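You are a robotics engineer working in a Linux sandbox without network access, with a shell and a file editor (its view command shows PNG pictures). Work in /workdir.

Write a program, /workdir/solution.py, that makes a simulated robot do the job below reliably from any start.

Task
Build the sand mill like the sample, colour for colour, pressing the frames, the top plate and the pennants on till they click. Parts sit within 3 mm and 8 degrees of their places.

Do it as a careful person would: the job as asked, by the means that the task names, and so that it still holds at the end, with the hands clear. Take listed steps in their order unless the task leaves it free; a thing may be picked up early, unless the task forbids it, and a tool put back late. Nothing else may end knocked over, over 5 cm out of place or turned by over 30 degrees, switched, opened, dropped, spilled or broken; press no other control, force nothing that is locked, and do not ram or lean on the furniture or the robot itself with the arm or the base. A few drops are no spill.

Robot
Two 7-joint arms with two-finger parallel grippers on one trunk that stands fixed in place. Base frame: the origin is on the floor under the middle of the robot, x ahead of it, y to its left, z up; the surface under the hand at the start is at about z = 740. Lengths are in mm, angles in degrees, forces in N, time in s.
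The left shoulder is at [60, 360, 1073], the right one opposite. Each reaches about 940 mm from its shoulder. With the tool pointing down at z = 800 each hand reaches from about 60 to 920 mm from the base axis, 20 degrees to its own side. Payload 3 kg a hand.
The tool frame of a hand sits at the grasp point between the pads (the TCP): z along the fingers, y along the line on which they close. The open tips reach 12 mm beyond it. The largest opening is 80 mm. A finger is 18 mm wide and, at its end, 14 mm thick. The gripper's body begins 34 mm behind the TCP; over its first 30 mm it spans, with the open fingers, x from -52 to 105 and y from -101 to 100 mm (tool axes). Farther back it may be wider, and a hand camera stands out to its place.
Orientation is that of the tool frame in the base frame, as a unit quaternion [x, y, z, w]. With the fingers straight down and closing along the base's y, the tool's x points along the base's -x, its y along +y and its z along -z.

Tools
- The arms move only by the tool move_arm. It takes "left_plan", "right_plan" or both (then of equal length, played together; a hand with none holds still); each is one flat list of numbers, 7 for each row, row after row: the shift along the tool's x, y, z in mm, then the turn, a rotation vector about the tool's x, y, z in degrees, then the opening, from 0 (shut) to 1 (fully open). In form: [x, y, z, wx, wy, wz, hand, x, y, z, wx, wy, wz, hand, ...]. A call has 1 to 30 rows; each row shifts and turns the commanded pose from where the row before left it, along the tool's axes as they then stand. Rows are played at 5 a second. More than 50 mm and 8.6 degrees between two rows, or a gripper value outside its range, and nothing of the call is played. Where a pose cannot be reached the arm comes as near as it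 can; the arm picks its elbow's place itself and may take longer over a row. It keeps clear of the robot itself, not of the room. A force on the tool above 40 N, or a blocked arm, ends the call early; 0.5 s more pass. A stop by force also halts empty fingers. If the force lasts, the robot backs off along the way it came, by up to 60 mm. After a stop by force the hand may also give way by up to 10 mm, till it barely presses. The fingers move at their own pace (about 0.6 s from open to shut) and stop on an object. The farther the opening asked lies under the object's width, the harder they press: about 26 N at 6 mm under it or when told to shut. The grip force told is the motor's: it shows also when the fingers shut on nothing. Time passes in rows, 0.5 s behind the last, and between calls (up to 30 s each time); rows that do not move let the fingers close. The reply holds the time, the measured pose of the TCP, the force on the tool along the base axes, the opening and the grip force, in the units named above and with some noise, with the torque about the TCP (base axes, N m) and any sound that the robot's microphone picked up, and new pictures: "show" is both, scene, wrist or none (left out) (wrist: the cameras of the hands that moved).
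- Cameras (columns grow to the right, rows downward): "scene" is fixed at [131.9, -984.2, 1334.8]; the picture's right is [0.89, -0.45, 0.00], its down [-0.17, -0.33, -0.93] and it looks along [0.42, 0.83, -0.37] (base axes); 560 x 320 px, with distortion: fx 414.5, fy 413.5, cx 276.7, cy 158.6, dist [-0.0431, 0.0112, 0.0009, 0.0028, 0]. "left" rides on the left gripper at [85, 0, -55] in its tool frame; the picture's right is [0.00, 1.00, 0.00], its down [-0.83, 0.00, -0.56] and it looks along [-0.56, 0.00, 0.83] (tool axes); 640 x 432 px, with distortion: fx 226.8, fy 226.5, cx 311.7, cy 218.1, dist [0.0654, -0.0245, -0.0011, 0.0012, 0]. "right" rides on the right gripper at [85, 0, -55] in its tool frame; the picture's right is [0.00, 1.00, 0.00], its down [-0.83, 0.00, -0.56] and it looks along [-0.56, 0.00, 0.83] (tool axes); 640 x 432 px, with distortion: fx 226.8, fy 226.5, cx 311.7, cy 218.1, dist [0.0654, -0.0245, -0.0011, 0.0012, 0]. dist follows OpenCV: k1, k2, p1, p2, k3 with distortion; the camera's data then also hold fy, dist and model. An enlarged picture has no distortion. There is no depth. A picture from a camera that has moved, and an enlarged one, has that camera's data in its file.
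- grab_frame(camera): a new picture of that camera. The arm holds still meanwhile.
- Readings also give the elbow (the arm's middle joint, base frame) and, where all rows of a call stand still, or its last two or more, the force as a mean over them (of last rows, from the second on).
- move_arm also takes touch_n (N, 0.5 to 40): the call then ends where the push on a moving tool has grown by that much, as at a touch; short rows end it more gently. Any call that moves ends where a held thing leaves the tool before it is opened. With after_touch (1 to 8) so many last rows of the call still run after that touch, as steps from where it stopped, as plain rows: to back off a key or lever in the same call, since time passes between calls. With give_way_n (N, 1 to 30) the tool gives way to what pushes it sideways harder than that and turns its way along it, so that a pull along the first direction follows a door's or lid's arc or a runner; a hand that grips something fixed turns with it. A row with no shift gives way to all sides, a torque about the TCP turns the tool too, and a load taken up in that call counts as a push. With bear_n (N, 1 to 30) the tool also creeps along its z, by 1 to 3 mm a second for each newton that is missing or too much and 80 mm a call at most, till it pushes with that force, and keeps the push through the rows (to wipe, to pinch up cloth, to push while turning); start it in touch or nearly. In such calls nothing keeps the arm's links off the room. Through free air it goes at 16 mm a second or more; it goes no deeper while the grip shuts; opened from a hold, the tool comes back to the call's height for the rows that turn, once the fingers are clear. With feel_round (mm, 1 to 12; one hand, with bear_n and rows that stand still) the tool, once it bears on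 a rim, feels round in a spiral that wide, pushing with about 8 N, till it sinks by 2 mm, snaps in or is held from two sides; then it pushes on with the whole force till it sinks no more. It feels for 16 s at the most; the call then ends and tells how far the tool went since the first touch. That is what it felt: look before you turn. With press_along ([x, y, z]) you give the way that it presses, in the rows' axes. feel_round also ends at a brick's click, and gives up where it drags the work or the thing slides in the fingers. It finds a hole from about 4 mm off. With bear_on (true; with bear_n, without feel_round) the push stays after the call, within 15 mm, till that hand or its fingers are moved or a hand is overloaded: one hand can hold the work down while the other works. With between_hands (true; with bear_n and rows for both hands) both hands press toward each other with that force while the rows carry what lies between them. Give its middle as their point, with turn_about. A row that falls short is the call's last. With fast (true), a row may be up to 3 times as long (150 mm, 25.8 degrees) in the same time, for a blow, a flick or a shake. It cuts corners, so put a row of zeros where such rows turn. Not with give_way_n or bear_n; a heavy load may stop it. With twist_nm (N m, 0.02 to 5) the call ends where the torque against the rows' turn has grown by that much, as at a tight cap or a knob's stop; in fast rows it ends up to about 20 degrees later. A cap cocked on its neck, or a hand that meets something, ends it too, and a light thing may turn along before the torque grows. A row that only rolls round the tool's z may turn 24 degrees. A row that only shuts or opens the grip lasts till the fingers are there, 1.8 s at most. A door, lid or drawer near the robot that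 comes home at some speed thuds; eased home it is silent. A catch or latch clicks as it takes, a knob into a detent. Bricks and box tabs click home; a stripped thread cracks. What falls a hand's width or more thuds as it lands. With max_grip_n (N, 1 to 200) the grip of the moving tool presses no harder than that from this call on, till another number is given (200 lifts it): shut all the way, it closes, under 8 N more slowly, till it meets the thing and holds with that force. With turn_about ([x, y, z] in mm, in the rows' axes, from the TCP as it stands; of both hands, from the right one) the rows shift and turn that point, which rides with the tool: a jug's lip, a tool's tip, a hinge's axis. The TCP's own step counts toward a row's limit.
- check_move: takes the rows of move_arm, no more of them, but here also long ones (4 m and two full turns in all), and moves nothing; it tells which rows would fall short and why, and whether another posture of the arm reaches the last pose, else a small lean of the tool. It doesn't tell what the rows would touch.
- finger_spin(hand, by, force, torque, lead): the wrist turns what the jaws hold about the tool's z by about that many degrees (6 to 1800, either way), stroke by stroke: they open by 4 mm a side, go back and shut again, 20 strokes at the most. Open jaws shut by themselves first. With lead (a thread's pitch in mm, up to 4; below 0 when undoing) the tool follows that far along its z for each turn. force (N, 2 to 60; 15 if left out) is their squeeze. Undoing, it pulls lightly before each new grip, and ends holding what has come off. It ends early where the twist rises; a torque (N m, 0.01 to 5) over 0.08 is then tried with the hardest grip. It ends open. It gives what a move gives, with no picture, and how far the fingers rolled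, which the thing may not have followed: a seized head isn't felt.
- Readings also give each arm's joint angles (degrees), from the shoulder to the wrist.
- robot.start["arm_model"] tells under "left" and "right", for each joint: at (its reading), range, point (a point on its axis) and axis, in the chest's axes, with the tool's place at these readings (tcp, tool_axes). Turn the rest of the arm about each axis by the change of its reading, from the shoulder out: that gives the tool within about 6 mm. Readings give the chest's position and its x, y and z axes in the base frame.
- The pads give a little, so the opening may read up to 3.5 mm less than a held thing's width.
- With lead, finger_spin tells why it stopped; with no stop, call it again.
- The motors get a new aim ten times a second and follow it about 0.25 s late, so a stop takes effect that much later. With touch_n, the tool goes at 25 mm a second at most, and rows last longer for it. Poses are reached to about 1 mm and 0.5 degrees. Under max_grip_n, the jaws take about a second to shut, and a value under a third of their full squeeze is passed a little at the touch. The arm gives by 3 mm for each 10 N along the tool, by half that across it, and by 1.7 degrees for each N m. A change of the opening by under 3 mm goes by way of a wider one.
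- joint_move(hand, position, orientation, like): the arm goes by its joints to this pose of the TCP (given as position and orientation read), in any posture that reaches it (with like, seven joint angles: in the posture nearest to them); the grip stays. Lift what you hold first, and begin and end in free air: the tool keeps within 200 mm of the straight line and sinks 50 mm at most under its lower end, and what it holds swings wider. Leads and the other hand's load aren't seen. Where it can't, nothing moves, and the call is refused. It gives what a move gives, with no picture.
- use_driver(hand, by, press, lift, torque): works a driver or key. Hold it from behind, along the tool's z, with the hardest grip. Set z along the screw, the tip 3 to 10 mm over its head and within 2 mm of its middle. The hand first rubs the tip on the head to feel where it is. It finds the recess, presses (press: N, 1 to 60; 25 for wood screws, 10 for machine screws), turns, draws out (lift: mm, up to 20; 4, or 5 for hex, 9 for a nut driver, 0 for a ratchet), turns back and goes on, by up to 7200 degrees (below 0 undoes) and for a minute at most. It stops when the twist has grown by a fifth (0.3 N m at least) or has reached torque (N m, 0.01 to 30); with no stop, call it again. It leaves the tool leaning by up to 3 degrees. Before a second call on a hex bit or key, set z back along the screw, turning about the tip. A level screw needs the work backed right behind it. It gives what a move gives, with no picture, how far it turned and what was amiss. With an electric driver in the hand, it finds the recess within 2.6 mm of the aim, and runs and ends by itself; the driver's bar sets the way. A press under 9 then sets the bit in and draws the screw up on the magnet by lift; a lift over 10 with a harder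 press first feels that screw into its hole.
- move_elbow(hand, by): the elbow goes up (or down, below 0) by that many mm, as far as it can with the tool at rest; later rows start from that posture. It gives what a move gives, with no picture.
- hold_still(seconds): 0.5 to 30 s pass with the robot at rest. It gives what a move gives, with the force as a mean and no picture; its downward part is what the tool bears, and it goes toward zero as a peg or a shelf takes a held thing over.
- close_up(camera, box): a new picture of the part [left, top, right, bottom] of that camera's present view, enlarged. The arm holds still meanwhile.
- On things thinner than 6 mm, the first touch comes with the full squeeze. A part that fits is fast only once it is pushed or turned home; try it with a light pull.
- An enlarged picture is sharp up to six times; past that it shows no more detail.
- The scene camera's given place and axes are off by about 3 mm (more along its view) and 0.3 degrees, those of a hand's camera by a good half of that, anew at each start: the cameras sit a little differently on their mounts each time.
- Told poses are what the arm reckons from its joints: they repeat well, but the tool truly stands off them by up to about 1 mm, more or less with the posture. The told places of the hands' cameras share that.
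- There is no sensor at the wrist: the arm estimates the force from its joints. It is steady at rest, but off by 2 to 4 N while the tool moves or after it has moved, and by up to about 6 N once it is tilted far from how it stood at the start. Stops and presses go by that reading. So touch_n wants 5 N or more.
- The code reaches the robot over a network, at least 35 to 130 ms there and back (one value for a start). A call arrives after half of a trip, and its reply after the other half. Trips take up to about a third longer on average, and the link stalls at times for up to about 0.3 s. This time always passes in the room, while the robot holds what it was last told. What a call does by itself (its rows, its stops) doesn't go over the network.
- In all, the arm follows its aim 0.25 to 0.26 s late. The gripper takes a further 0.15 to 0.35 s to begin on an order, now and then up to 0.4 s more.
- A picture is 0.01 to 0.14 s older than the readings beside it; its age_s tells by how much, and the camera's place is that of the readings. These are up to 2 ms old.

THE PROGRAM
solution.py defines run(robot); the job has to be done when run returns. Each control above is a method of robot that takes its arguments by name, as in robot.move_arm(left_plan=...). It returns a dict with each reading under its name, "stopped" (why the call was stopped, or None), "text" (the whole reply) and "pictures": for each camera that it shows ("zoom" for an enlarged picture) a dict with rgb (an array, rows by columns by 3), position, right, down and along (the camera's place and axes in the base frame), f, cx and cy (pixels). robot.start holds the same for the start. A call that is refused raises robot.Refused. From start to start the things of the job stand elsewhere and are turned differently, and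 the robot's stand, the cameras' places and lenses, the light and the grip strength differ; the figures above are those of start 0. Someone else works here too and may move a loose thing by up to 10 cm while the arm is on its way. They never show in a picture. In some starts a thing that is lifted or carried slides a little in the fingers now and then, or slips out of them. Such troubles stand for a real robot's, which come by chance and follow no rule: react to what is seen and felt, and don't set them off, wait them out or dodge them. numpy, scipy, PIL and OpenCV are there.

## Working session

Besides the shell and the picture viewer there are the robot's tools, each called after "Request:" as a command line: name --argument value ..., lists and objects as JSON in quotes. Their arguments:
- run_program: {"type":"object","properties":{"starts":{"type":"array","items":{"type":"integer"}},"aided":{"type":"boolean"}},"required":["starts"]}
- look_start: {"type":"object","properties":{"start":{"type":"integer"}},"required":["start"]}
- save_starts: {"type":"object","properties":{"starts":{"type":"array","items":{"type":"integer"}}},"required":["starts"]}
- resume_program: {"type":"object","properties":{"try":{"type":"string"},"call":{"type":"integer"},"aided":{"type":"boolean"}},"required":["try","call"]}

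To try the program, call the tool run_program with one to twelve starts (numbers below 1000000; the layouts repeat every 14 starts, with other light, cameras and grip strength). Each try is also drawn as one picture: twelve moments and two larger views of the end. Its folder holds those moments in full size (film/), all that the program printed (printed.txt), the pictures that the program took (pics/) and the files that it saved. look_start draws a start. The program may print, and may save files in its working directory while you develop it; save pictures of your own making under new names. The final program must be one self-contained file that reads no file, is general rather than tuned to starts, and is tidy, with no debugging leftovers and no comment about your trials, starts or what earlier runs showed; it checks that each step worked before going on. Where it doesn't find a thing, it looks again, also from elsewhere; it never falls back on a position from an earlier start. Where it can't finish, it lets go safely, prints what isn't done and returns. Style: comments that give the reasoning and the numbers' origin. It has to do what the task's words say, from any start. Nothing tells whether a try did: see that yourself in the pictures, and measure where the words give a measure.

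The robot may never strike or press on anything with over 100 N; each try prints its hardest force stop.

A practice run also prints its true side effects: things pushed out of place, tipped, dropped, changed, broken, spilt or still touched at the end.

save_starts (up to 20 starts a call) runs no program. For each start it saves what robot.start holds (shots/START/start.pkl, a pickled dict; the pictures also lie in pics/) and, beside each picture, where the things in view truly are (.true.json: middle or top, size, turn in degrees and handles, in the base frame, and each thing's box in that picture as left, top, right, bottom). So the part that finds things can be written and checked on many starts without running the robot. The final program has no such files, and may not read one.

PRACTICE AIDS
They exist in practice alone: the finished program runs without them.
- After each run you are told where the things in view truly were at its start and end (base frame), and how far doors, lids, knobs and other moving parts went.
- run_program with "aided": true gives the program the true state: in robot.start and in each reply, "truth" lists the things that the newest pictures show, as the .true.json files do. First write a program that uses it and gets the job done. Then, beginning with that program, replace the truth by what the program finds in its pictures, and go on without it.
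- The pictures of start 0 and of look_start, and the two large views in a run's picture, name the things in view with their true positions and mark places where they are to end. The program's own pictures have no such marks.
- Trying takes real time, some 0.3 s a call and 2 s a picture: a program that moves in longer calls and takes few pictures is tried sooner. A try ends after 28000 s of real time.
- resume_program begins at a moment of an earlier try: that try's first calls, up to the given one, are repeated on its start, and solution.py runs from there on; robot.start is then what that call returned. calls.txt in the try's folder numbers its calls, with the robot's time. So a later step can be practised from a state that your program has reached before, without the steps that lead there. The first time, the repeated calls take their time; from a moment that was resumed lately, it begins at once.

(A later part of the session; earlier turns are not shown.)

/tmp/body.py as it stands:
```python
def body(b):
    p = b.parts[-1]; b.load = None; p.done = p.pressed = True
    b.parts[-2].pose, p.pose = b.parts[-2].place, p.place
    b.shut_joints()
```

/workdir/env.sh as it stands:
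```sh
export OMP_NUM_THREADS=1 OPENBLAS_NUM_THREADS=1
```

```bash
cd /workdir && cat dev/hooks.py; cat build.sh dev/rbuild.sh dev/lg.sh
```

```text
# ---- development hooks (not part of the final program) ----
import time as _time, pickle as _pickle, traceback as _tb
np.set_printoptions(precision=1, suppress=True, linewidth=200)
_S = dict(b=None, n=0, t=0, calls=0, t0=_time.process_time(), truth={})
_log = open('log.txt', 'w')
def log(*a): _log.write(f"[{_S['t']:.0f}s c{_S['calls']} p{_S['n']}] " + ' '.join(map(str, a)) + '\n'); _log.flush()
_print = print
def print(*a): log('!!', *a)
def fmt(T): return 'None' if T is None else f'{T[:3, 3]} y{heading(T[:3, 0]):.1f} t{angle(T[:3, 2], Z):.1f}'
def fmtt(T): return f'{T[:3, 3].round()} yaw{heading(-T[:3, 0]):.0f} pitch{np.degrees(np.arcsin(-T[2, 0])):.0f} roll{np.degrees(np.arcsin(T[2, 1])):.0f}'
def _wrap(cls, name):
    def deco(f):
        old = getattr(cls, name); setattr(cls, name, lambda self, *a, **k: f(old, self, *a, **k))
    return deco
@_wrap(Arm, 'take')
def _(old, self, reply):
    old(self, reply); _S['t'] = reply.get('time_s', _S['t']); _S['calls'] += 1
    if reply.get('heard'): log('  heard', reply['heard'])
    if reply.get('stopped') or 'out of reach' in reply['text']: log('  STOP', self.side, reply['stopped'], [v for k, v in reply.items() if 'reach' in k], fmtt(self.tool), self.read('joint angles'))
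    if reply.get('truth') and reply.get('pictures'): _S['truth'] = reply['truth']
    if f'{self.side}_joint angles' in reply: _Q.append((self.side, self.work, self.tool, self.read('joint angles'), self.read('elbow')))
_Q = []
@_wrap(Arm, 'short_at')
def _(old, self, poses):
    r = old(self, poses); _S['calls'] += 1
    if r is not None: log('  short at', r, 'of', len(poses), self.side, fmtt(poses[r]), 'cost', self.posture(poses[r][None])[0], 'twist %.0f' % self.twist(poses[r]), _S.get('why'))
    return r
@_wrap(View, '__init__')
def _(old, self, picture, camera, gains=1.0, hand=()):
    old(self, picture, camera, gains, hand); _S['n'] += 1; _S['view'] = self; b = _S['b']
    _pickle.dump(dict(pic={k: picture[k] for k in ('f', 'cx', 'cy')}, camera=camera, gains=gains, hand=[T for _, T in hand], work=b.arms[0].work, truth=_S['truth'],
                      poses=[p.pose for p in (b.foot, *b.parts)], done=[p.done for p in (b.foot, *b.parts)], load=b.load and b.parts.index(b.load), held=b.held), open(f"v{_S['n']:03d}.pkl", 'wb'))
def terr(part, T):
    if T is None or not _S['truth']: return ''
    c = apply(T, part.kind.shape.centre); W = inv(_S['b'].arms[0].work)
    e = [c - apply(W, t['centre']) for t in _S['truth'] if t['name'].startswith(part.colours[-1]) and t['name'].endswith(part.kind.name)]
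    return f'err{min(e, key=norm)}' if e else ''
@_wrap(Bench, 'identify')
def _(old, self, view, parts, near, reach):
    t = _time.process_time(); r = old(self, view, parts, near, reach); log('  identify', near.round(), reach, '->', r[2], '%.2f' % r[0], fmt(r[1]), terr(r[2], r[1]), '%.1fs' % (_time.process_time() - t)); return r
@_wrap(Bench, 'centre_on')
def _(old, self, foot): old(self, foot); log('foot', fmt(foot), 'mounts', *[(a.mount - CAMERA)[:3, 3] for a in self.arms])
@_wrap(Bench, 'read_sample')
def _(old, self): old(self); log('sample', *[p.colours[0] for p in self.parts[2:8]])
@_wrap(Bench, 'measure')
def _(old, self, part):
    P = part.pose; r = old(self, part); T = part.pose
    log('  measure', part, fmt(T), '' if T is None else f'moved{(T - P)[:3, 3]} s{likeness(_S["view"], part.kind, part.colours, T, self.things(part)):.2f}', terr(part, T)); return r
@_wrap(Bench, 'measure_held')
def _(old, self):
    P = self.held; r = old(self); part = self.load; T = alike(part.kind, self.held, P)
    log('  held d', (T - P)[:3, 3], P[:3, :3] @ turn_between(P, T), 'gap', self.arm.gap, f's{likeness(_S["view"], part.kind, part.colours, self.arm.tool @ self.held):.2f}', terr(part, self.arm.tool @ T)); return r
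@_wrap(Bench, 'measure_base')
def _(old, self, base):
    P = base.pose; r = old(self, base); o = self.things(base) + ([(self.load.kind.shape, self.arm.tool @ self.held)] if self.load else [])
    log('  base', base, fmt(base.pose), 'd', (base.pose - P)[:3, 3], 's%.2f' % (support(_S['view'], base.kind.shape, base.colours, base.pose, o) or -1), terr(base, base.pose)); return r
@_wrap(Builder, 'lower')
def _(old, self, kind, target):
    c = _S['calls']; r = old(self, kind, target); log('  lower', r, 'off', (self.arm.tool - target)[:3, 3], 'F', self.arm.read('ft_force'), 'calls', _S['calls'] - c); return r
@_wrap(Builder, 'carry_out')
def _(old, self, part, move):
    log('MOVE', part, 'seat' if move.seats else 'ASIDE', move.arm.side, 'cost %.1f w%.0f s%.0f' % (move.cost, move.width, move.slide), fmtt(move.pick), '->', fmtt(move.put)); return old(self, part, move)
@_wrap(Builder, '__init__')
def _(old, self, robot): _S['b'] = self; old(self, robot)
_run = run
def run(robot):
    cm = robot.check_move
    def check(**k):
        r = cm(**k); _S['why'] = r['text'][r['text'].find('('):][:110]; return r
    try: robot.check_move = check
    except Exception: pass
    try: _run(robot)
    except Exception: log('CRASH', _tb.format_exc())
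    log('END cpu %.0f' % (_time.process_time() - _S['t0'])); _pickle.dump(_Q, open('joints.pkl', 'wb'))
@_wrap(Builder, 'bear_down')
def _(old, self, part, depth):
    c = _S['calls']; _S['trace'] = []
    try: return old(self, part, depth)
    finally: log('  press', part, self.arm.side, fmtt(self.arm.tool), 'calls', _S['calls'] - c, *_S['trace'][-2:]); _S['trace'] = None
@_wrap(Arm, 'nudge')
def _(old, self, *v):
    old(self, *v)
    if _S.get('trace') is not None: _S['trace'].append('z%.1f/lag%.1f/F%s' % (self.tool[2, 3], (self.tool - self.aim)[2, 3], self.read('ft_force').round().astype(int)))
@_wrap(Builder, 'check')
def _(old, self, part, *a):
    global close_to
    ct = close_to
    def spy(kind, A, B, *b): log('  check', part, (apply(A, kind.shape.centre) - apply(B, kind.shape.centre)), turn_between(alike(kind, A, B), B), 's%.2f' % support(_S['view'], kind.shape, part.colours, A, self.things(part))); return ct(kind, A, B, *b)
    close_to = spy
    try: return old(self, part, *a)
    except Trouble: log('  CHECK FAILED', part); raise
    finally: close_to = ct
#!/bin/bash
# build.sh [final]
cd /workdir; cat src/*.py > solution.py; [ "$1" = final ] || cat dev/hooks.py >> solution.py
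python3 -c "import ast;ast.parse(open('solution.py').read())" && wc -l solution.py
#!/bin/bash
# rbuild.sh RUN PICTURE SIDE [body.py]: program that goes on from the state saved with that picture
cd /workdir; . ./env.sh; ./build.sh > /dev/null
python3 - "$@" >> solution.py <<'P'
import sys, pickle, glob, re, base64, numpy as np
run, n, side = sys.argv[1], int(sys.argv[2]), sys.argv[3]
d = pickle.load(open(f'runs/{run}/v{n:03d}.pkl', 'rb')); d.pop('truth')
st = pickle.load(open(sorted(glob.glob('shots/*/start.pkl'))[0], 'rb'))
import json
lens = {s: {k: v for k, v in st['pictures'][s].items() if k != 'rgb'} for s in ('left', 'right')}
line = [l for l in open(f'runs/{run}/log.txt') if 'mounts' in l][0]
mounts = [[float(v) for v in m.split()] for m in re.findall(r'\[([^\]]*)\]', line[line.index('mounts'):])]
print('_D =', repr(base64.b64encode(pickle.dumps((d, st['arm_model'], lens, mounts, side)))))
print('''
import base64
def _resume(robot):
    d, model, lens, mounts, side = _pickle.loads(base64.b64decode(_D))
    robot.start.update(arm_model=model, pictures={s: dict(l, rgb=np.zeros((432, 640, 3))) for s, l in lens.items()})
    def find_foot(b):
        for a, m in zip(b.arms, mounts):
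            a.work = d['work']; a.aim = a.tool; a.mount = shift(m) @ CAMERA; a.gains = d['gains'] if a.side == side else a.gains
            a.opening = 0 if d['load'] is not None and a.side == side else a.gap
        log('foot mounts', *map(np.array, mounts))
        for p, T, dn in zip((b.foot, *b.parts), d['poses'], d['done']):
            p.pose, p.done = T, dn; p.pressed = dn and p.kind.clicks; b.arms[0].heard += 'snap' * p.pressed
            if dn and p.kind.axis is None: p.pose = alike(p.kind, T, p.design)
        b.arm = b.arms[side == 'right']; b.load = None if d['load'] is None else b.parts[d['load']]; b.held = d['held']
        body(b)
    Builder.find_foot = find_foot; Builder.survey = lambda b: None
_run2 = run
def run(robot): _resume(robot); _run2(robot)
def body(b): pass
''')
if len(sys.argv) > 4: print(open(sys.argv[4]).read())
P
#!/bin/bash
# lg.sh RUN [pattern to drop]
grep -v -E "${2:-identify}" /workdir/runs/$1/log.txt | grep -v -E '^\s+[~^]+$|in <lambda>|old = getattr|, in _$' | sed -E 's/ +/ /g; s/\[ /[/g; s/ \]/]/g' | cut -c1-${W:-170}
```

```bash
cd /workdir && ./build.sh && df -h /workdir | tail -1 && du -sh runs
```

```text
2182 solution.py
/dev/vda        252G  2.6G   79G   4% /
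1.2G	runs
```

Request:
run_program --starts '[0,1,2,3,4,5]' --aided true

```text
start 0: the program ran to its end; ended at 798 s after 621 calls; force stops 0; side effects: none; picture: runs/023_start0/film.png
truly, at the start (base frame, mm): white catch pan middle [632.0, 7.0, 758.0], turned 154.0 degrees; purple pail middle [623.0, -82.0, 759.0], turned -141.0 degrees; yellow mill wheel middle [767.0, 258.0, 770.0], turned -90.0 degrees; pink mill wheel middle [678.0, 269.0, 770.0], turned 143.0 degrees; orange mill wheel middle [767.0, 158.0, 770.0], turned -90.0 degrees; yellow hopper middle [740.0, -202.0, 773.0], turned -90.0 degrees; green sieve middle [711.0, -124.0, 760.0], turned -159.0 degrees; blue frame middle [865.0, 148.0, 781.0], turned 100.0 degrees; red frame middle [885.0, 27.0, 781.0], turned 32.0 degrees; green frame middle [911.0, 252.0, 777.0], turned 93.0 degrees; white top plate middle [680.0, 115.0, 761.0], turned -90.0 degrees; red pennant middle [618.0, -135.0, 770.0], turned 87.0 degrees; red pennant middle [650.0, -227.0, 782.0], turned -50.0 degrees; paddle wheel axle middle [725.0, -359.0, 770.0], turned -90.0 degrees; sample mill middle [843.0, -161.0, 878.0], turned -90.0 degrees; steel weight middle [695.0, -468.0, 757.0], turned -86.0 degrees
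truly, at the end (base frame, mm): white catch pan middle [765.0, 49.0, 765.0], turned -90.0 degrees; purple pail middle [765.0, -14.0, 771.0], turned -57.0 degrees; yellow mill wheel middle [765.0, 50.0, 805.0], turned -90.0 degrees; pink mill wheel middle [766.0, 51.0, 857.0], turned 90.0 degrees; orange mill wheel middle [765.0, 48.0, 909.0], turned -90.0 degrees; yellow hopper middle [766.0, 50.0, 952.0], turned -90.0 degrees; green sieve middle [766.0, 51.0, 974.0], turned -130.0 degrees; blue frame middle [765.0, 50.0, 805.0], turned 90.0 degrees; red frame middle [765.0, 50.0, 857.0], turned 90.0 degrees; green frame middle [765.0, 50.0, 909.0], turned 90.0 degrees; white top plate middle [765.0, 50.0, 941.0], turned 89.0 degrees; red pennant middle [765.0, -1.0, 973.0], turned -91.0 degrees; red pennant middle [650.0, -227.0, 782.0], turned -50.0 degrees

start 1: the program ran to its end; ended at 614 s after 513 calls; force stops 0; side effects: none; picture: runs/023_start1/film.png
truly, at the start (base frame, mm): white catch pan middle [580.0, -147.0, 757.0], turned -99.0 degrees; purple pail middle [648.0, -171.0, 766.0], turned 89.0 degrees; yellow mill wheel middle [717.0, 108.0, 770.0], turned -90.0 degrees; pink mill wheel middle [601.0, 127.0, 770.0], turned 113.0 degrees; orange mill wheel middle [717.0, 8.0, 770.0], turned -90.0 degrees; yellow hopper middle [654.0, -354.0, 772.0], turned -88.0 degrees; green sieve middle [682.0, -257.0, 760.0], turned -90.0 degrees; blue frame middle [843.0, 17.0, 781.0], turned -64.0 degrees; red frame middle [814.0, -153.0, 781.0], turned 103.0 degrees; green frame middle [834.0, 134.0, 781.0], turned -129.0 degrees; white top plate middle [621.0, 16.0, 761.0], turned 31.0 degrees; red pennant middle [589.0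, -264.0, 782.0], turned -151.0 degrees; red pennant middle [571.0, -364.0, 770.0], turned 157.0 degrees; sample mill middle [793.0, -311.0, 878.0], turned -90.0 degrees; teal mill foot middle [715.0, -121.0, 767.0], turned -90.0 degrees; mill work board middle [718.0, -120.0, 751.0], turned -90.0 degrees
truly, at the end (base frame, mm): white catch pan middle [715.0, -100.0, 765.0], turned -90.0 degrees; purple pail middle [716.0, -164.0, 771.0], turned 88.0 degrees; yellow mill wheel middle [715.0, -99.0, 805.0], turned -91.0 degrees; pink mill wheel middle [715.0, -100.0, 857.0], turned 90.0 degrees; orange mill wheel middle [715.0, -102.0, 909.0], turned -91.0 degrees; yellow hopper middle [715.0, -101.0, 952.0], turned -88.0 degrees; green sieve middle [715.0, -101.0, 974.0], turned -135.0 degrees; blue frame middle [715.0, -100.0, 805.0], turned -90.0 degrees; red frame middle [715.0, -100.0, 857.0], turned 90.0 degrees; green frame middle [715.0, -100.0, 909.0], turned -91.0 degrees; white top plate middle [715.0, -100.0, 941.0], turned 89.0 degrees; red pennant middle [715.0, -151.0, 973.0], turned -90.0 degrees; red pennant middle [716.0, -63.0, 973.0], turned -91.0 degrees

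start 2: the program ran to its end; ended at 944 s after 731 calls; force stops 0; side effects: none; picture: runs/023_start2/film.png
truly, at the start (base frame, mm): white catch pan middle [598.0, -43.0, 760.0], turned 38.0 degrees; purple pail middle [566.0, -142.0, 754.0], turned 21.0 degrees; yellow mill wheel middle [717.0, 208.0, 770.0], turned -90.0 degrees; pink mill wheel middle [634.0, 185.0, 770.0], turned -90.0 degrees; orange mill wheel middle [717.0, 108.0, 770.0], turned -90.0 degrees; yellow hopper middle [690.0, -252.0, 773.0], turned -90.0 degrees; green sieve middle [682.0, -157.0, 760.0], turned -90.0 degrees; blue frame middle [844.0, 108.0, 781.0], turned -150.0 degrees; red frame middle [812.0, 0.0, 781.0], turned -90.0 degrees; green frame middle [790.0, 221.0, 781.0], turned -30.0 degrees; white top plate middle [630.0, 65.0, 761.0], turned -90.0 degrees; red pennant middle [834.0, -83.0, 782.0], turned -16.0 degrees; red pennant middle [620.0, -255.0, 782.0], turned -90.0 degrees; sample mill middle [793.0, -211.0, 878.0], turned -90.0 degrees; teal mill foot middle [715.0, -21.0, 767.0], turned -90.0 degrees; mill work board middle [718.0, -20.0, 751.0], turned -90.0 degrees
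truly, at the end (base frame, mm): white catch pan middle [716.0, 1.0, 765.0], turned 90.0 degrees; purple pail middle [716.0, -64.0, 771.0], turned 41.0 degrees; yellow mill wheel middle [716.0, 0.0, 805.0], turned -90.0 degrees; pink mill wheel middle [715.0, 2.0, 857.0], turned -90.0 degrees; orange mill wheel middle [716.0, -2.0, 909.0], turned -90.0 degrees; yellow hopper middle [716.0, 1.0, 952.0], turned -79.0 degrees; green sieve middle [715.0, 1.0, 974.0], turned -15.0 degrees; blue frame middle [716.0, 1.0, 805.0], turned 90.0 degrees; red frame middle [716.0, 1.0, 857.0], turned -90.0 degrees; green frame middle [716.0, 1.0, 909.0], turned -90.0 degrees; white top plate middle [716.0, 1.0, 941.0], turned -90.0 degrees; red pennant middle [716.0, 38.0, 973.0], turned -90.0 degrees; red pennant middle [715.0, -50.0, 973.0], turned -90.0 degrees

start 3: the program ran to its end; ended at 644 s after 528 calls; force stops 0; side effects: none; picture: runs/023_start3/film.png
truly, at the start (base frame, mm): white catch pan middle [585.0, -133.0, 759.0], turned -122.0 degrees; purple pail middle [571.0, 66.0, 754.0], turned -19.0 degrees; yellow mill wheel middle [717.0, 208.0, 770.0], turned -90.0 degrees; pink mill wheel middle [617.0, 243.0, 770.0], turned -45.0 degrees; orange mill wheel middle [717.0, 108.0, 770.0], turned -90.0 degrees; yellow hopper middle [690.0, -252.0, 773.0], turned -90.0 degrees; green sieve middle [701.0, -126.0, 760.0], turned 0.0 degrees; blue frame middle [834.0, 115.0, 781.0], turned -145.0 degrees; red frame middle [861.0, -10.0, 777.0], turned 82.0 degrees; green frame middle [837.0, 226.0, 781.0], turned -75.0 degrees; white top plate middle [630.0, 65.0, 761.0], turned -90.0 degrees; red pennant middle [796.0, -106.0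, 782.0], turned 62.0 degrees; red pennant middle [607.0, -249.0, 782.0], turned 9.0 degrees; sample mill middle [793.0, -211.0, 878.0], turned -90.0 degrees; paddle wheel axle middle [675.0, -409.0, 770.0], turned -90.0 degrees; teal mill foot middle [715.0, -21.0, 767.0], turned -90.0 degrees
truly, at the end (base frame, mm): white catch pan middle [715.0, 1.0, 765.0], turned -90.0 degrees; purple pail middle [716.0, -63.0, 771.0], turned 24.0 degrees; yellow mill wheel middle [716.0, 0.0, 805.0], turned -90.0 degrees; pink mill wheel middle [716.0, 0.0, 857.0], turned -90.0 degrees; orange mill wheel middle [716.0, -2.0, 909.0], turned -90.0 degrees; yellow hopper middle [716.0, 1.0, 952.0], turned -90.0 degrees; green sieve middle [716.0, 1.0, 974.0], turned 105.0 degrees; blue frame middle [716.0, 1.0, 805.0], turned 90.0 degrees; red frame middle [716.0, 1.0, 857.0], turned 90.0 degrees; green frame middle [716.0, 1.0, 909.0], turned -90.0 degrees; white top plate middle [716.0, 1.0, 941.0], turned -90.0 degrees; red pennant middle [716.0, -50.0, 973.0], turned -91.0 degrees; red pennant middle [716.0, 38.0, 973.0], turned -90.0 degrees

start 4: the program ran to its end; ended at 582 s after 469 calls; force stops 0; side effects: none; picture: runs/023_start4/film.png
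truly, at the start (base frame, mm): white catch pan middle [600.0, -166.0, 760.0], turned -45.0 degrees; purple pail middle [502.0, -117.0, 754.0], turned -54.0 degrees; yellow mill wheel middle [502.0, 88.0, 770.0], turned -45.0 degrees; pink mill wheel middle [374.0, -9.0, 758.0], turned -56.0 degrees; orange mill wheel middle [572.0, 18.0, 770.0], turned -45.0 degrees; yellow hopper middle [808.0, -256.0, 773.0], turned -45.0 degrees; green sieve middle [745.0, -190.0, 760.0], turned 140.0 degrees; blue frame middle [637.0, 84.0, 776.0], turned 131.0 degrees; red frame middle [774.0, -9.0, 781.0], turned 143.0 degrees; green frame middle [548.0, 167.0, 781.0], turned -72.0 degrees; white top plate middle [541.0, -74.0, 761.0], turned -45.0 degrees; red pennant middle [750.0, -327.0, 782.0], turned 135.0 degrees; red pennant middle [679.0, -220.0, 782.0], turned -39.0 degrees; teal mill foot middle [662.0, -75.0, 767.0], turned -45.0 degrees; mill work board middle [663.0, -73.0, 751.0], turned -45.0 degrees; sample mill middle [852.0, -155.0, 878.0], turned -45.0 degrees
truly, at the end (base frame, mm): white catch pan middle [646.0, -59.0, 765.0], turned -45.0 degrees; purple pail middle [691.0, -105.0, 771.0], turned -9.0 degrees; yellow mill wheel middle [646.0, -61.0, 805.0], turned -45.0 degrees; pink mill wheel middle [646.0, -60.0, 857.0], turned -46.0 degrees; orange mill wheel middle [648.0, -61.0, 909.0], turned -46.0 degrees; yellow hopper middle [645.0, -60.0, 952.0], turned -46.0 degrees; green sieve middle [645.0, -60.0, 974.0], turned 139.0 degrees; blue frame middle [646.0, -60.0, 805.0], turned -45.0 degrees; red frame middle [646.0, -60.0, 857.0], turned 135.0 degrees; green frame middle [646.0, -60.0, 909.0], turned -45.0 degrees; white top plate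 middle [646.0, -60.0, 941.0], turned -46.0 degrees; red pennant middle [620.0, -33.0, 973.0], turned -46.0 degrees; red pennant middle [682.0, -97.0, 973.0], turned -46.0 degrees

start 5: the program ran to its end; ended at 673 s after 523 calls; force stops 0; side effects: none; picture: runs/023_start5/film.png
truly, at the start (base frame, mm): white catch pan middle [630.0, -95.0, 760.0], turned -2.0 degrees; purple pail middle [874.0, -138.0, 754.0], turned -46.0 degrees; yellow mill wheel middle [717.0, 158.0, 770.0], turned -90.0 degrees; pink mill wheel middle [639.0, 191.0, 770.0], turned -92.0 degrees; orange mill wheel middle [717.0, 58.0, 770.0], turned -90.0 degrees; yellow hopper middle [690.0, -302.0, 773.0], turned -90.0 degrees; green sieve middle [682.0, -207.0, 760.0], turned -90.0 degrees; blue frame middle [854.0, 72.0, 779.0], turned 168.0 degrees; red frame middle [794.0, -99.0, 781.0], turned -93.0 degrees; green frame middle [789.0, 152.0, 781.0], turned 92.0 degrees; white top plate middle [630.0, 15.0, 761.0], turned -90.0 degrees; red pennant middle [575.0, -92.0, 770.0], turned -61.0 degrees; red pennant middle [605.0, -331.0, 782.0], turned 141.0 degrees; sample mill middle [793.0, -261.0, 878.0], turned -90.0 degrees; paddle wheel axle middle [675.0, -459.0, 770.0], turned -90.0 degrees; teal mill foot middle [715.0, -71.0, 767.0], turned -90.0 degrees
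truly, at the end (base frame, mm): white catch pan middle [715.0, -49.0, 765.0], turned 91.0 degrees; purple pail middle [866.0, -144.0, 754.0], turned -52.0 degrees; yellow mill wheel middle [715.0, -51.0, 805.0], turned -90.0 degrees; pink mill wheel middle [715.0, -50.0, 857.0], turned -89.0 degrees; orange mill wheel middle [715.0, -51.0, 909.0], turned -89.0 degrees; yellow hopper middle [715.0, -49.0, 952.0], turned -91.0 degrees; green sieve middle [714.0, -49.0, 974.0], turned -31.0 degrees; blue frame middle [715.0, -50.0, 805.0], turned 90.0 degrees; red frame middle [715.0, -50.0, 857.0], turned -89.0 degrees; green frame middle [715.0, -50.0, 909.0], turned 91.0 degrees; white top plate middle [715.0, -50.0, 941.0], turned -89.0 degrees; red pennant middle [715.0, -101.0, 973.0], turned -89.0 degrees; red pennant middle [714.0, -13.0, 973.0], turned -90.0 degrees
```

```bash
cd /workdir; for s in 0 1 2 3 4 5; do echo "== $s"; grep -E "heard|!!|END|STOP|CHECK|CRASH" runs/023_start$s/log.txt | grep -v "heard snap" | cut -c1-170; done
```

```text
== 0
[550s c443 p97] !! red pennant: it has moved
[581s c465 p109] !! red pennant: it has moved
[668s c527 p126] !! red pennant: it has moved
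[700s c549 p138] !! red pennant: it has moved
[732s c571 p150] !! red pennant: it has moved
[764s c593 p162] !! red pennant: it has moved
[798s c621 p180] !! Not done: the red pennant is not in its place
[798s c621 p180] END cpu 150
== 1
[341s c283 p68]   STOP left None ['row 18 (row 18: joint 1 at its end (1 is at the shoulder); short by 4.0 mm and 4.0 degrees)'] [-238.   95.   64.] yaw116 pitch10 roll0 
[341s c283 p68] !! orange wheel: out of reach
[346s c286 p68]   STOP left None ['row 3 (row 3: joint 1 at its end (1 is at the shoulder); short by 20.0 mm and 2.0 degrees)'] [-230.   92.  110.] yaw117 pitch10 roll0 [
[347s c287 p68]   STOP left None ['row 1 (row 1: joint 1 at its end (1 is at the shoulder); short by 19.0 mm and 1.0 degrees)'] [-230.   92.  110.] yaw117 pitch10 roll0 [
[350s c288 p68]   STOP left None ['row 11 (row 11: joint 1 at its end (1 is at the shoulder); short by 11.0 mm and 2.0 degrees)'] [-116.    4.  229.] yaw86 pitch10 roll-0
[366s c299 p71]   STOP left None ['row 4 (row 4: joint 1 at its end (1 is at the shoulder); short by 15.0 mm and 0.0 degrees)'] [ -50. -114.  285.] yaw90 pitch9 roll-0 [1
[614s c513 p113] !! The sand mill is built.
[614s c513 p113] END cpu 96
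== 2
[296s c214 p61]   STOP right stopped in row 1 (right hand): the held thing left the tool; the commanded pose is now the measured one [] [ 18. -80.  83.] yaw90 pitch0 roll
[296s c214 p61] !! red frame: stopped in row 1 (right hand): the held thing left the tool; the commanded pose is now the measured one
[318s c233 p71] !! red frame: it has moved
[679s c551 p130]   CHECK FAILED pink wheel
[694s c563 p138] !! pink wheel: no grasp is within reach
[759s c600 p157] !! pink wheel: it was not found
[813s c636 p176] !! pink wheel: it was not found
[868s c672 p195] !! pink wheel: it was not found
[923s c708 p214] !! pink wheel: it was not found
[944s c731 p229] !! Not done: the pink wheel is not in its place
[944s c731 p229] END cpu 185
== 3
[121s c100 p42]   CHECK FAILED purple pail
[121s c100 p42] !! purple pail: it does not sit right
[644s c528 p118] !! The sand mill is built.
[644s c528 p118] END cpu 99
== 4
[582s c469 p101] !! The sand mill is built.
[582s c469 p101] END cpu 95
== 5
[150s c99 p41] !! purple pail: the fingers missed it
[184s c114 p50] !! purple pail: no grasp is within reach
[200s c124 p54] !! purple pail: no grasp is within reach
[216s c134 p58] !! purple pail: no grasp is within reach
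[232s c144 p62] !! purple pail: no grasp is within reach
[673s c523 p127] !! Not done: the purple pail is not in its place
[673s c523 p127] END cpu 136
```

```bash
cd /workdir && cat src/f_plan.py
```

```text
# ----------------------------------------------------------------------------------------------
# Room for the hand, grasps and ways
# ----------------------------------------------------------------------------------------------

# What a held part must keep out of: the palm, the box behind it and the camera; then a finger, with
# y counted from its pad.
PALM_BOXES = [((-20, 20), (-101, 101), (-100, -34)), ((-52, -20), (-16, 16), (-83, -43)),
              ((20, 110), (-19, 19), (-100, -47))]
FINGER_BOXES = [((-9, 9), (0, 14), (-4, 12)), ((-9, 9), (3, 20), (-13, -4)),
                ((-10, 10), (8, 26), (-24, -13)), ((-10.5, 10.5), (0, 26), (-34, -24))]
FINGER_POINTS = surface_points(triangles_of([block(*box) for box in FINGER_BOXES]), 4)
BODY_CORE = np.array([(0, y, z) for y in (-60, 0, 60) for z in (-45, -90)] + [(0, 0, -160)])   # in it at any slide
PAD_MIDDLE, TIP = 3.5, 12                            # beyond the TCP
MARGINS = ((2, 0.5), (4, 2), (8, 5), (14, 12))       # sideways and upward, from tight to travelling
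SLIDES = (0, 10, -10, 19, -19, 27, -27, 34, -34)
EAVES_X = SAMPLE_AT[0] + TOWER_X - 54                # the sample's top plate juts out 19 mm, to here
TIGHT_PLAY, ROOMY_PLAY = 3.5, 7                      # between each open finger and the part


def disc(radius):
    return cv2.getStructuringElement(cv2.MORPH_ELLIPSE, (2 * radius + 1,) * 2)


def finger_points(*gaps):
    one = np.vstack([FINGER_POINTS + (0, min(gap, WIDEST) / 2, 0) for gap in gaps])
    return np.vstack([one, one * (1, -1, 1)])


def tilt_cost(ups):
    """The cost of leaning the hand; `ups` holds the upward direction in the tool's axes."""
    tilt = np.degrees(np.arccos(np.clip(-ups[..., 2], -1, 1)))
    roll = np.degrees(np.arcsin(np.clip(np.abs(ups[..., 1]), 0, 1)))
    return np.where((tilt < 72) & (roll < 36), (tilt / 25) ** 2 + (roll / 20) ** 2, np.inf)


def room_for(kind, held):
    """A held part's points in the tool frame, then where they get to if it slides and swings."""
    points = apply(held, kind.shape.points[::len(kind.shape.points) // 150])
    return np.array([points] + [apply(about(PAD_MIDDLE * Z, turn(Y, a)), points) + 10 * Z
                                for a in (-50, -25, 0, 25, 50)])


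def under_eaves(points, ceiling):
    """Which points are by the sample's left side, where its top plate juts out, and over any loose part."""
    x, y, z = np.moveaxis(points, -1, 0)
    return (np.abs(x - EAVES_X) < 13) & (np.abs(y - SAMPLE_AT[1]) < 34) & (z > 65) & (z < ceiling)


def two_levels(needed):
    """Splits a way so that, with each piece at its greatest needed height, it runs lowest."""
    needed = maximum_filter1d(needed, 5)
    before, after = np.maximum.accumulate(needed), np.maximum.accumulate(needed[::-1])[::-1]
    share = np.linspace(0, 1, len(needed))
    k = np.argmin(share * before + (1 - share) * after)
    return k, before[k], after[k]


class Relief:
    """Height maps of the table and all on it.  A hand above them is also free to go straight up."""

    LOW, HIGH = np.array([-420, -280]), np.array([440, 200])

    def __init__(self, things, snug=()):
        """The things in `snug` get 2 mm less margin: the fingers have to work close by them."""
        grid = np.stack(np.meshgrid(*map(np.arange, self.LOW, self.HIGH), indexing='ij'), axis=-1)
        floor = np.where((grid > TABLE[0]).all(axis=-1), floor_z(grid), -400).astype(np.float32)
        tops, snug_tops = np.full((2, *floor.shape), -400, np.float32)
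        tops[(grid[..., 0] > NEXT_BOARD_X + 60) & (floor == 0)] = 45      # the other toy's parts
        tops[grid[..., 1] >= WALL_Y] = 5000
        for heights, group in ((tops, things), (snug_tops, snug)):
            for shape, T in group:
                points = apply(T, shape.points)
                np.maximum.at(heights, self.cell(points), points[:, 2])
        self.tops = np.maximum(tops, snug_tops)
        self.maps = [np.max([cv2.dilate(floor, disc(aside)) + 0.3 * up, cv2.dilate(tops, disc(aside)) + up,
                             cv2.erode(cv2.dilate(snug_tops, disc(aside + 1)), disc(3)) + up], axis=0)
                     for aside, up in MARGINS]
        # The wrist's links are 44 to 55 mm in radius.  Their map has cells of 4 mm.
        self.wrist_map = cv2.dilate(self.maps[3][2::4, 2::4], disc(10)) + 50

    def cell(self, points):
        return tuple(np.clip(points[..., k] + (0.5 - self.LOW[k]), 0, self.HIGH[k] - self.LOW[k] - 1)
                     .astype(np.intp) for k in (0, 1))

    def depth(self, tools, points, level, ceiling=None):
        """For each pose, how far these points of the tool dip into the map of that margin.

        With a ceiling, the room under the sample's eaves counts as free up to that height.
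        """
        depths = [np.zeros(0)]
        for k in range(0, len(tools), 200):
            some = tools[k:k + 200].astype(np.float32)
            placed = points.astype(np.float32) @ some[:, :3, :3].transpose(0, 2, 1) + some[:, None, :3, 3]
            dips = self.maps[level][self.cell(placed)] - placed[..., 2]
            if ceiling:
                dips[under_eaves(placed, ceiling)] = -1
            depths.append(dips.max(axis=1))
        return np.concatenate(depths)

    def wrist_depth(self, links):
        return (self.wrist_map[tuple(k // 4 for k in self.cell(links))] - links[..., 2]).max(axis=1)

    def play(self, tool, width):
        """How far each finger may open beyond a part of that width."""
        roomy = self.depth(tool[None], finger_points(width + 2 * ROOMY_PLAY + 4), 0)[0] < 0
        return ROOMY_PLAY if roomy else TIGHT_PLAY

    def costs(self, arm, tools, width, slide=0, ceiling=None):
        """How unwelcome each pose is for taking or leaving a part; infinite where it will not do."""
        cost = tilt_cost(tools[:, 2])
        left = np.flatnonzero(np.isfinite(cost))
        strain, links = arm.posture(tools[left])
        cost[left] += np.where(self.wrist_depth(links) < 0, strain, np.inf)
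        fingers = finger_points(*np.linspace(width + 1, width + 2 * (TIGHT_PLAY + slide), 2 + slide // 12))
        for points, level, penalty in ((arm.body[::12], 1, np.inf), (fingers, 0, np.inf),
                                       (arm.body, 1, np.inf), (fingers, 1, 2), (arm.body, 2, 3)):
            left = np.flatnonzero(np.isfinite(cost))
            cost[left[self.depth(tools[left], points, level, ceiling) > 0]] += penalty
        return cost

    def above(self, tool, load):
        """The pose straight over this one in which the load hangs well clear of what is under it."""
        return raised(tool, np.clip(self.depth(tool[None], np.vstack(load), 3)[0], 40, 80))

    def in_the_open(self, arm, tool, points):
        """The pose, stepped out sideways if it is under the sample's eaves; None if there is no room for that."""
        placed = apply(tool, points)
        x = placed[under_eaves(placed, PLATE_Z) & (self.maps[0][self.cell(placed)] > PLATE_Z), 0]
        if not len(x):
            return tool
        tool = shift(EAVES_X - 6 - x.max(), 0, 0) @ tool
        free = self.depth(tool[None], points, 0)[0] < 0 and self.wrist_depth(arm.posture(tool[None])[1])[0] < 0
        return tool if free else None

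    def route(self, arm, A, B, gap, load=()):
        """Poses that lead from A up, across and down to B, as low as is safe; None if none do."""
        hand, goal = [arm.body, finger_points(gap, arm.gap)[::2]], B
        A, B = (self.in_the_open(arm, T, np.vstack([*hand, *load[:1]])) for T in (A, B))
        if A is None or B is None:
            return None
        at_start, at_end = pose(B[:3, :3], A[:3, 3]), pose(A[:3, :3], B[:3, 3])
        lowest = min(A[2, 3], B[2, 3])
        # Where the wall or a tower leaves no room to turn on the way, turn at the front of the board.
        hubs = [[pose(T[:3, :3], (x, y, lowest)) for T in (A, B)]
                for x in ((A[0, 3] + B[0, 3]) / 2, -170, 110) for y in (-20, -90)]
        options = []
        for vias in [[], [at_start], [at_end]] + hubs:
            if options and len(vias) == 2:
                break
            stops = [A, *vias, B]
            keys = [A] + [T for P, Q in zip(stops, stops[1:]) for T in arm.way(P, Q)]
            legs = [[A]] + [between(P, Q, 12, 6) for P, Q in zip(keys, keys[1:])]
            dense, corners = np.array(sum(legs, [])), np.cumsum([len(leg) for leg in legs]) - 1
            depth = self.depth(dense, np.vstack([*hand, *load]), 3)
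            # At its ends and by the wall, a way has to do with the working margin.
            cramped = (depth > 1000) | ~np.isin(np.arange(len(dense)), np.arange(3, len(dense) - 3))
            depth[cramped] = self.depth(dense[cramped], np.vstack([*hand, *load[:1]]), 0) + 14
            needed = dense[:, 2, 3] + np.maximum(depth, self.wrist_depth(arm.posture(dense)[1]))
            needed = np.maximum(needed, arm.lowest_at(dense[:, :3, 3]))
            needed[[0, -1]] = A[2, 3], B[2, 3]
            split, before, after = two_levels(np.maximum(needed, lowest))
            levels = ([(k, before) for k in (*corners[corners < split], split)]
                      + [(k, after) for k in (split, *corners[corners > split])])
            keys = np.array([raised(dense[k], z - dense[k, 2, 3]) for k, z in levels] + [B])
            if needed.max() < 1000 and np.isfinite(arm.posture(keys[1:-1])[0]).all():
                options.append((norm(np.diff(keys[:, :3, 3], axis=0)).sum() + 2 * before + after
                                + 80 * len(vias), [A, *keys, goal]))
        return min(options, key=first)[1] if options else None


def symmetries(kind):
    spins = [pose()] if kind.axis is None else [turn(kind.axis, a) for a in range(0, 360, 15)]
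    return np.array([L @ S for L in kind.likes for S in spins])


def squared(kind, T):
    """A round part's pose with its spin chosen so that its y axis is level."""
    if kind.axis is None:
        return T
    axis = T[:3, :3] @ kind.axis
    y = unit(np.cross(Z, axis)) if abs(axis[2]) < 0.999 else unit(np.cross(axis, X))
    columns = (axis, y, np.cross(axis, y)) if kind is WHEEL else (np.cross(y, axis), y, axis)
    return pose(np.transpose(columns), T[:3, 3])


class Grasps:
    """Poses of the tool in a part's axes, each with the width it closes on and a dislike."""

    def __init__(self, entries):
        self.tools, self.widths, self.dislikes = map(np.array, zip(*entries))

    def only(self, indices):
        return Grasps(zip(self.tools[indices], self.widths[indices], self.dislikes[indices]))

    def tilt_costs(self, kind, poses):
        """A quick lower bound on each grasp's cost with the part in any of these poses."""
        ups = np.array([squared(kind, T)[2] for T in poses]).round(2)
        ups = np.unique((np.unique(ups, axis=0)[:, None, None] @ symmetries(kind)).reshape(-1, 4), axis=0)
        ups = np.einsum('pi,gij->pgj', ups, self.tools)
        clear = (ups[..., :3] @ np.hstack(BODY[:3]).reshape(-1, 3).T).min(axis=-1) + ups[..., 3] > TABLE_Z
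        return (tilt_cost(ups) + 20 * ~clear).min(axis=0)

    def costs(self, relief, arm, kind, poses):
        """Tool poses and their costs, indexed by part pose, symmetry and grasp."""
        tools = np.array([squared(kind, T) for T in poses])[:, None] @ symmetries(kind)
        tools = tools[:, :, None] @ self.tools
        cost = np.empty(tools.shape[:3])
        for width in np.unique(self.widths):
            some = tools[:, :, self.widths == width]
            cost[:, :, self.widths == width] = relief.costs(
                arm, some.reshape(-1, 4, 4), width).reshape(some.shape[:3])
        return tools, cost

    def picks(self, relief, arm, kind, T):
        """Tool poses that take a part from this pose, their costs and slides, by symmetry and grasp.

        Where the long palm has no room over the part, the hand stands to one side by the slide, at
        worst also a little askew, and the closing fingers push the part to their middle.
        """
        centred, cost = (a[0] for a in self.costs(relief, arm, kind, [T]))
        tools, slides = centred.copy(), np.zeros(cost.shape)
        points = apply(T, kind.shape.points[::len(kind.shape.points) // 200])
        floor, sunk = points[:, 2].min(), max(0, relief.depth(pose()[None], points, 0)[0])
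        hopeful = (np.abs(centred[..., 2, 1]) < 0.15) & np.isfinite(tilt_cost(centred[..., 2, :]))
        hopeful[hopeful] = relief.depth(centred[hopeful], BODY_CORE, 0) < 0
        for yaw, pitch in itertools.product((0, 7, -7), (0, 5)):
            if (cost + self.dislikes).min() < (45 if yaw or pitch else 10):
                break
            for slide, width in itertools.product(SLIDES, np.unique(self.widths)):
                i, k = np.nonzero(hopeful & (self.widths == width) & (width + 2 * (abs(slide) + TIGHT_PLAY) <= WIDEST))
                aside = about(T[:3, 3], turn(Z, yaw)) @ centred[i, k] @ turn(Y, pitch) @ shift(0, slide, 0)
                other = relief.costs(arm, aside, width, abs(slide), PLATE_Z - 50) + 6 + (abs(slide) + abs(yaw)) / 5
                for n in np.flatnonzero(other < cost[i, k]):
                    at = i[n], k[n]
                    x, y, z = apply(inv(centred[at]), points).T
                    in_lane = (np.abs(x) < 12) & (z < 14) & (y * np.sign(slide) > width / 2 + 3)
                    blocked = relief.depth(shift(*slide * aside[n, :2, 1], 0)[None], points, 0)[0] > sunk + 1
                    # A push that is higher up than half the part's footing may tip it.
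                    steep = (aside[n, 2, 3] - floor - 10) / (np.ptp(y[points[:, 2] < floor + 3]) / 2 + 1)
                    other[n] += np.clip(steep - 1, 0, 2) * abs(slide) / 2
                    if (other[n] < cost[at] and not in_lane.any() and not blocked
                            and relief.in_the_open(arm, raised(aside[n], 35), arm.body) is not None):
                        tools[at], cost[at], slides[at] = aside[n], other[n], slide
        return tools, cost, slides


def from_above(position, closing):
    return pose(np.c_[np.cross(closing, -Z), closing, -Z], position)


def presses_of(kind):
    """All ways to bear on the kind with the fingertips; a leaning hand does it near their lower edges."""
    return Grasps((from_above(middle, flip * closing) @ turn(Y, pitch) @ shift(7 * np.sign(pitch), 0, -TIP),
                   gap, abs(pitch) / 5)
                  for middle, closing, gap in kind.presses for flip in SIDES for pitch in range(-20, 21, 10))


@functools.lru_cache(maxsize=None)
def grasps_of(kind):
    """All ways to come at the kind's pinches in which nothing but the pads touches the part."""
    entries = []
    # A low part can only be had with the ends or the corners of the pads.
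    holds = [((0, 0, 0), 0)] + [((x, 0, -3.5), 3 + abs(x) / 4) for x in (0, -4.5, 4.5)
                                if kind not in (FRAME, WHEEL)]
    for (middle, closing, width, dislike), flip in itertools.product(kind.pinches, SIDES):
        if flip < 0 and kind.axis is Z and not middle[1]:
            continue
        for pitch, (offset, worse) in itertools.product(range(-180, 180, 10),
                                                        holds[:1] if dislike == MAKESHIFT else holds):
            G = from_above(middle, flip * closing) @ turn(Y, pitch) @ shift(offset - PAD_MIDDLE * Z)
            points = apply(inv(G), kind.shape.points)
            outside = np.c_[points[:, 0], np.abs(points[:, 1]) - width / 2 - 2.5, points[:, 2]]
            if not any(((p > low - 1.5) & (p < high + 1.5)).all(axis=1).any()
                       for p, boxes in ((points, PALM_BOXES), (outside, FINGER_BOXES))
                       for low, high in np.transpose(boxes, (0, 2, 1))):
                entries.append((G, width, dislike + worse))
    return Grasps(entries)
```

```bash
cd /workdir && . ./env.sh; W=200 dev/lg.sh 023_start0 'short at' | awk '/pennant/ || /MOVE/' | tail -52 | head -42
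```

```text
[219s c159 p52] MOVE yellow wheel seat left cost 0.4 w76 s0 [-227. 3. 22.] yaw90 pitch5 roll-0 -> [-20. 2. 56.] yaw90 pitch5 roll-0
[253s c193 p57] MOVE red frame seat left cost 0.7 w70 s0 [-194. 63. 36.] yaw30 pitch10 roll-0 -> [-20. 1. 113.] yaw90 pitch10 roll0
[290s c229 p62] MOVE pink wheel seat left cost 0.7 w76 s0 [-238. -86. 21.] yaw143 pitch0 roll0 -> [-20. 2. 108.] yaw90 pitch0 roll-0
[327s c263 p67] MOVE green frame seat left cost 7.5 w70 s0 [-221. 147. 32.] yaw92 pitch28 roll1 -> [-20. -1. 164.] yaw90 pitch50 roll-0
[366s c298 p72] MOVE orange wheel seat left cost 6.1 w36 s0 [-140. 3. 21.] yaw-0 pitch0 roll0 -> [-33. 2. 160.] yaw-0 pitch0 roll0
[400s c331 p77] MOVE white top plate seat left cost 6.9 w48 s0 [-95. -84. 12.] yaw180 pitch-0 roll0 -> [-10. 1. 193.] yaw-0 pitch-0 roll0
[453s c369 p82] MOVE yellow hopper seat right cost 2.0 w54 s0 [233. -27. 37.] yaw150 pitch20 roll0 -> [-19. 1. 218.] yaw150 pitch20 roll-0
[482s c396 p87] MOVE green sieve seat right cost 3.5 w54 s0 [155. -56. 19.] yaw120 pitch20 roll0 -> [-19. -0. 232.] yaw150 pitch20 roll-0
[516s c423 p92] MOVE red pennant ASIDE left cost 6.7 w4 s0 [172. -148. 19.] yaw-19 pitch0 roll-0 -> [104. -98. 30.] yaw-75 pitch-0 roll0
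[524s c425 p93] measure red pennant [170. -146.1 -11.9] y-178.6 t0.0 moved[-1.6 1.9 -0.] s0.61 err[-1.5 0.4 0.2]
[541s c439 p96] measure red pennant [104.2 -98.1 0.] y120.0 t0.0 moved[0.3 -0.4 -0.4] s0.89 err[-1. 1.3 0.2]
[541s c440 p96] MOVE red pennant seat left cost 1.6 w4 s0 [105. -99. 30.] yaw120 pitch10 roll0 -> [23. -0. 219.] yaw-1 pitch10 roll0
[550s c443 p97] identify [101. -92. 30.] 15 -> red pennant 0.16 [105.2 -99.9 0.1] y120.5 t0.0 err[-0.1 -0.5 0.2] 2.1s
[550s c443 p97] measure red pennant None 
[550s c443 p97] !! red pennant: it has moved
[564s c448 p98] identify [87. -75. 15.] 35 -> red pennant 0.90 [105.2 -101.2 0.] y119.8 t0.0 err[-0. -1.8 0.2] 0.7s
[564s c449 p99] identify [102. -95. 30.] 12 -> red pennant 0.77 [105.1 -101.4 0.1] y120.0 t0.0 err[-0.1 -2. 0.3] 0.6s
[577s c463 p108] MOVE red pennant seat left cost 1.6 w4 s0 [105. -102. 31.] yaw120 pitch10 roll0 -> [23. -0. 219.] yaw-1 pitch10 roll0
[581s c465 p109] identify [102. -95. 30.] 15 -> red pennant 0.14 [105.3 -99.8 -0.] y119.9 t0.0 err[0.1 -0.4 0.1] 2.2s
[581s c465 p109] measure red pennant None 
[581s c465 p109] !! red pennant: it has moved
[595s c470 p110] identify [86. -75. 15.] 35 -> red pennant 0.87 [105.1 -101.1 -0.1] y119.9 t0.0 err[-0.1 -1.7 0.1] 0.5s
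[595s c471 p111] identify [102. -95. 30.] 12 -> red pennant 0.79 [104.9 -101.1 0.1] y120.1 t0.0 err[-0.3 -1.7 0.2] 0.5s
[613s c488 p120] MOVE red pennant seat right cost 8.0 w4 s0 [105. -100. 34.] yaw-75 pitch10 roll-0 -> [25. -1. 222.] yaw164 pitch10 roll-0
[622s c491 p121] measure red pennant [104.3 -98.5 0.] y119.4 t0.0 moved[-0.6 2.6 -0.1] s0.81 err[-0.8 0.9 0.2]
[647s c512 p125] check red pennant [-0.5 -0.2 0.1] [0.1 0.1 -0.6] s0.92
[656s c522 p125] press red pennant right [16. -1. 264.] yaw134 pitch10 roll0 calls 6 z264.9/lag0.5/F[0 -1 4] z264.1/lag0.4/F[0 -1 4]
[662s c525 p125] MOVE red pennant seat left cost 4.5 w4 s0 [251. -121. 31.] yaw40 pitch10 roll-0 -> [-64. 2. 219.] yaw-1 pitch10 roll0
[668s c527 p126] identify [256. -116. 30.] 15 -> red pennant 0.29 [250.3 -119.3 0.1] y39.9 t0.0 err[-1.1 -0.1 0.2] 1.9s
[668s c527 p126] measure red pennant None 
[668s c527 p126] !! red pennant: it has moved
[683s c532 p127] identify [270. -102. 15.] 35 -> red pennant 0.80 [251. -120.7 0.1] y40.6 t0.0 err[-0.5 -1.4 0.3] 0.6s
[683s c533 p128] identify [256. -116. 30.] 12 -> red pennant 0.91 [251.2 -120.7 0.2] y39.9 t0.0 err[-0.3 -1.4 0.3] 0.5s
[695s c547 p137] MOVE red pennant seat left cost 3.8 w4 s0 [251. -121. 31.] yaw40 pitch10 roll-0 -> [-64. 2. 219.] yaw-1 pitch10 roll0
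[700s c549 p138] identify [256. -116. 30.] 15 -> red pennant 0.31 [241.4 -126.7 6.7] y-139.2 t58.3 err[1.6 2.3 -1.6] 1.7s
[700s c549 p138] measure red pennant None 
[700s c549 p138] !! red pennant: it has moved
[714s c554 p139] identify [269. -102. 15.] 35 -> red pennant 0.78 [251.4 -120.8 0.1] y40.7 t0.0 err[-0.1 -1.5 0.3] 0.6s
[714s c555 p140] identify [257. -116. 30.] 12 -> red pennant 0.90 [251.1 -120.7 0.1] y40.1 t0.0 err[-0.4 -1.4 0.3] 0.5s
[727s c569 p149] MOVE red pennant seat left cost 3.8 w4 s0 [251. -121. 31.] yaw40 pitch10 roll-0 -> [-64. 2. 219.] yaw-1 pitch10 roll0
[732s c571 p150] identify [256. -116. 30.] 15 -> red pennant 0.34 [242. -126.2 6.1] y-140.4 t58.8 err[2.3 2.9 -2.5] 2.3s
[732s c571 p150] measure red pennant None 
```

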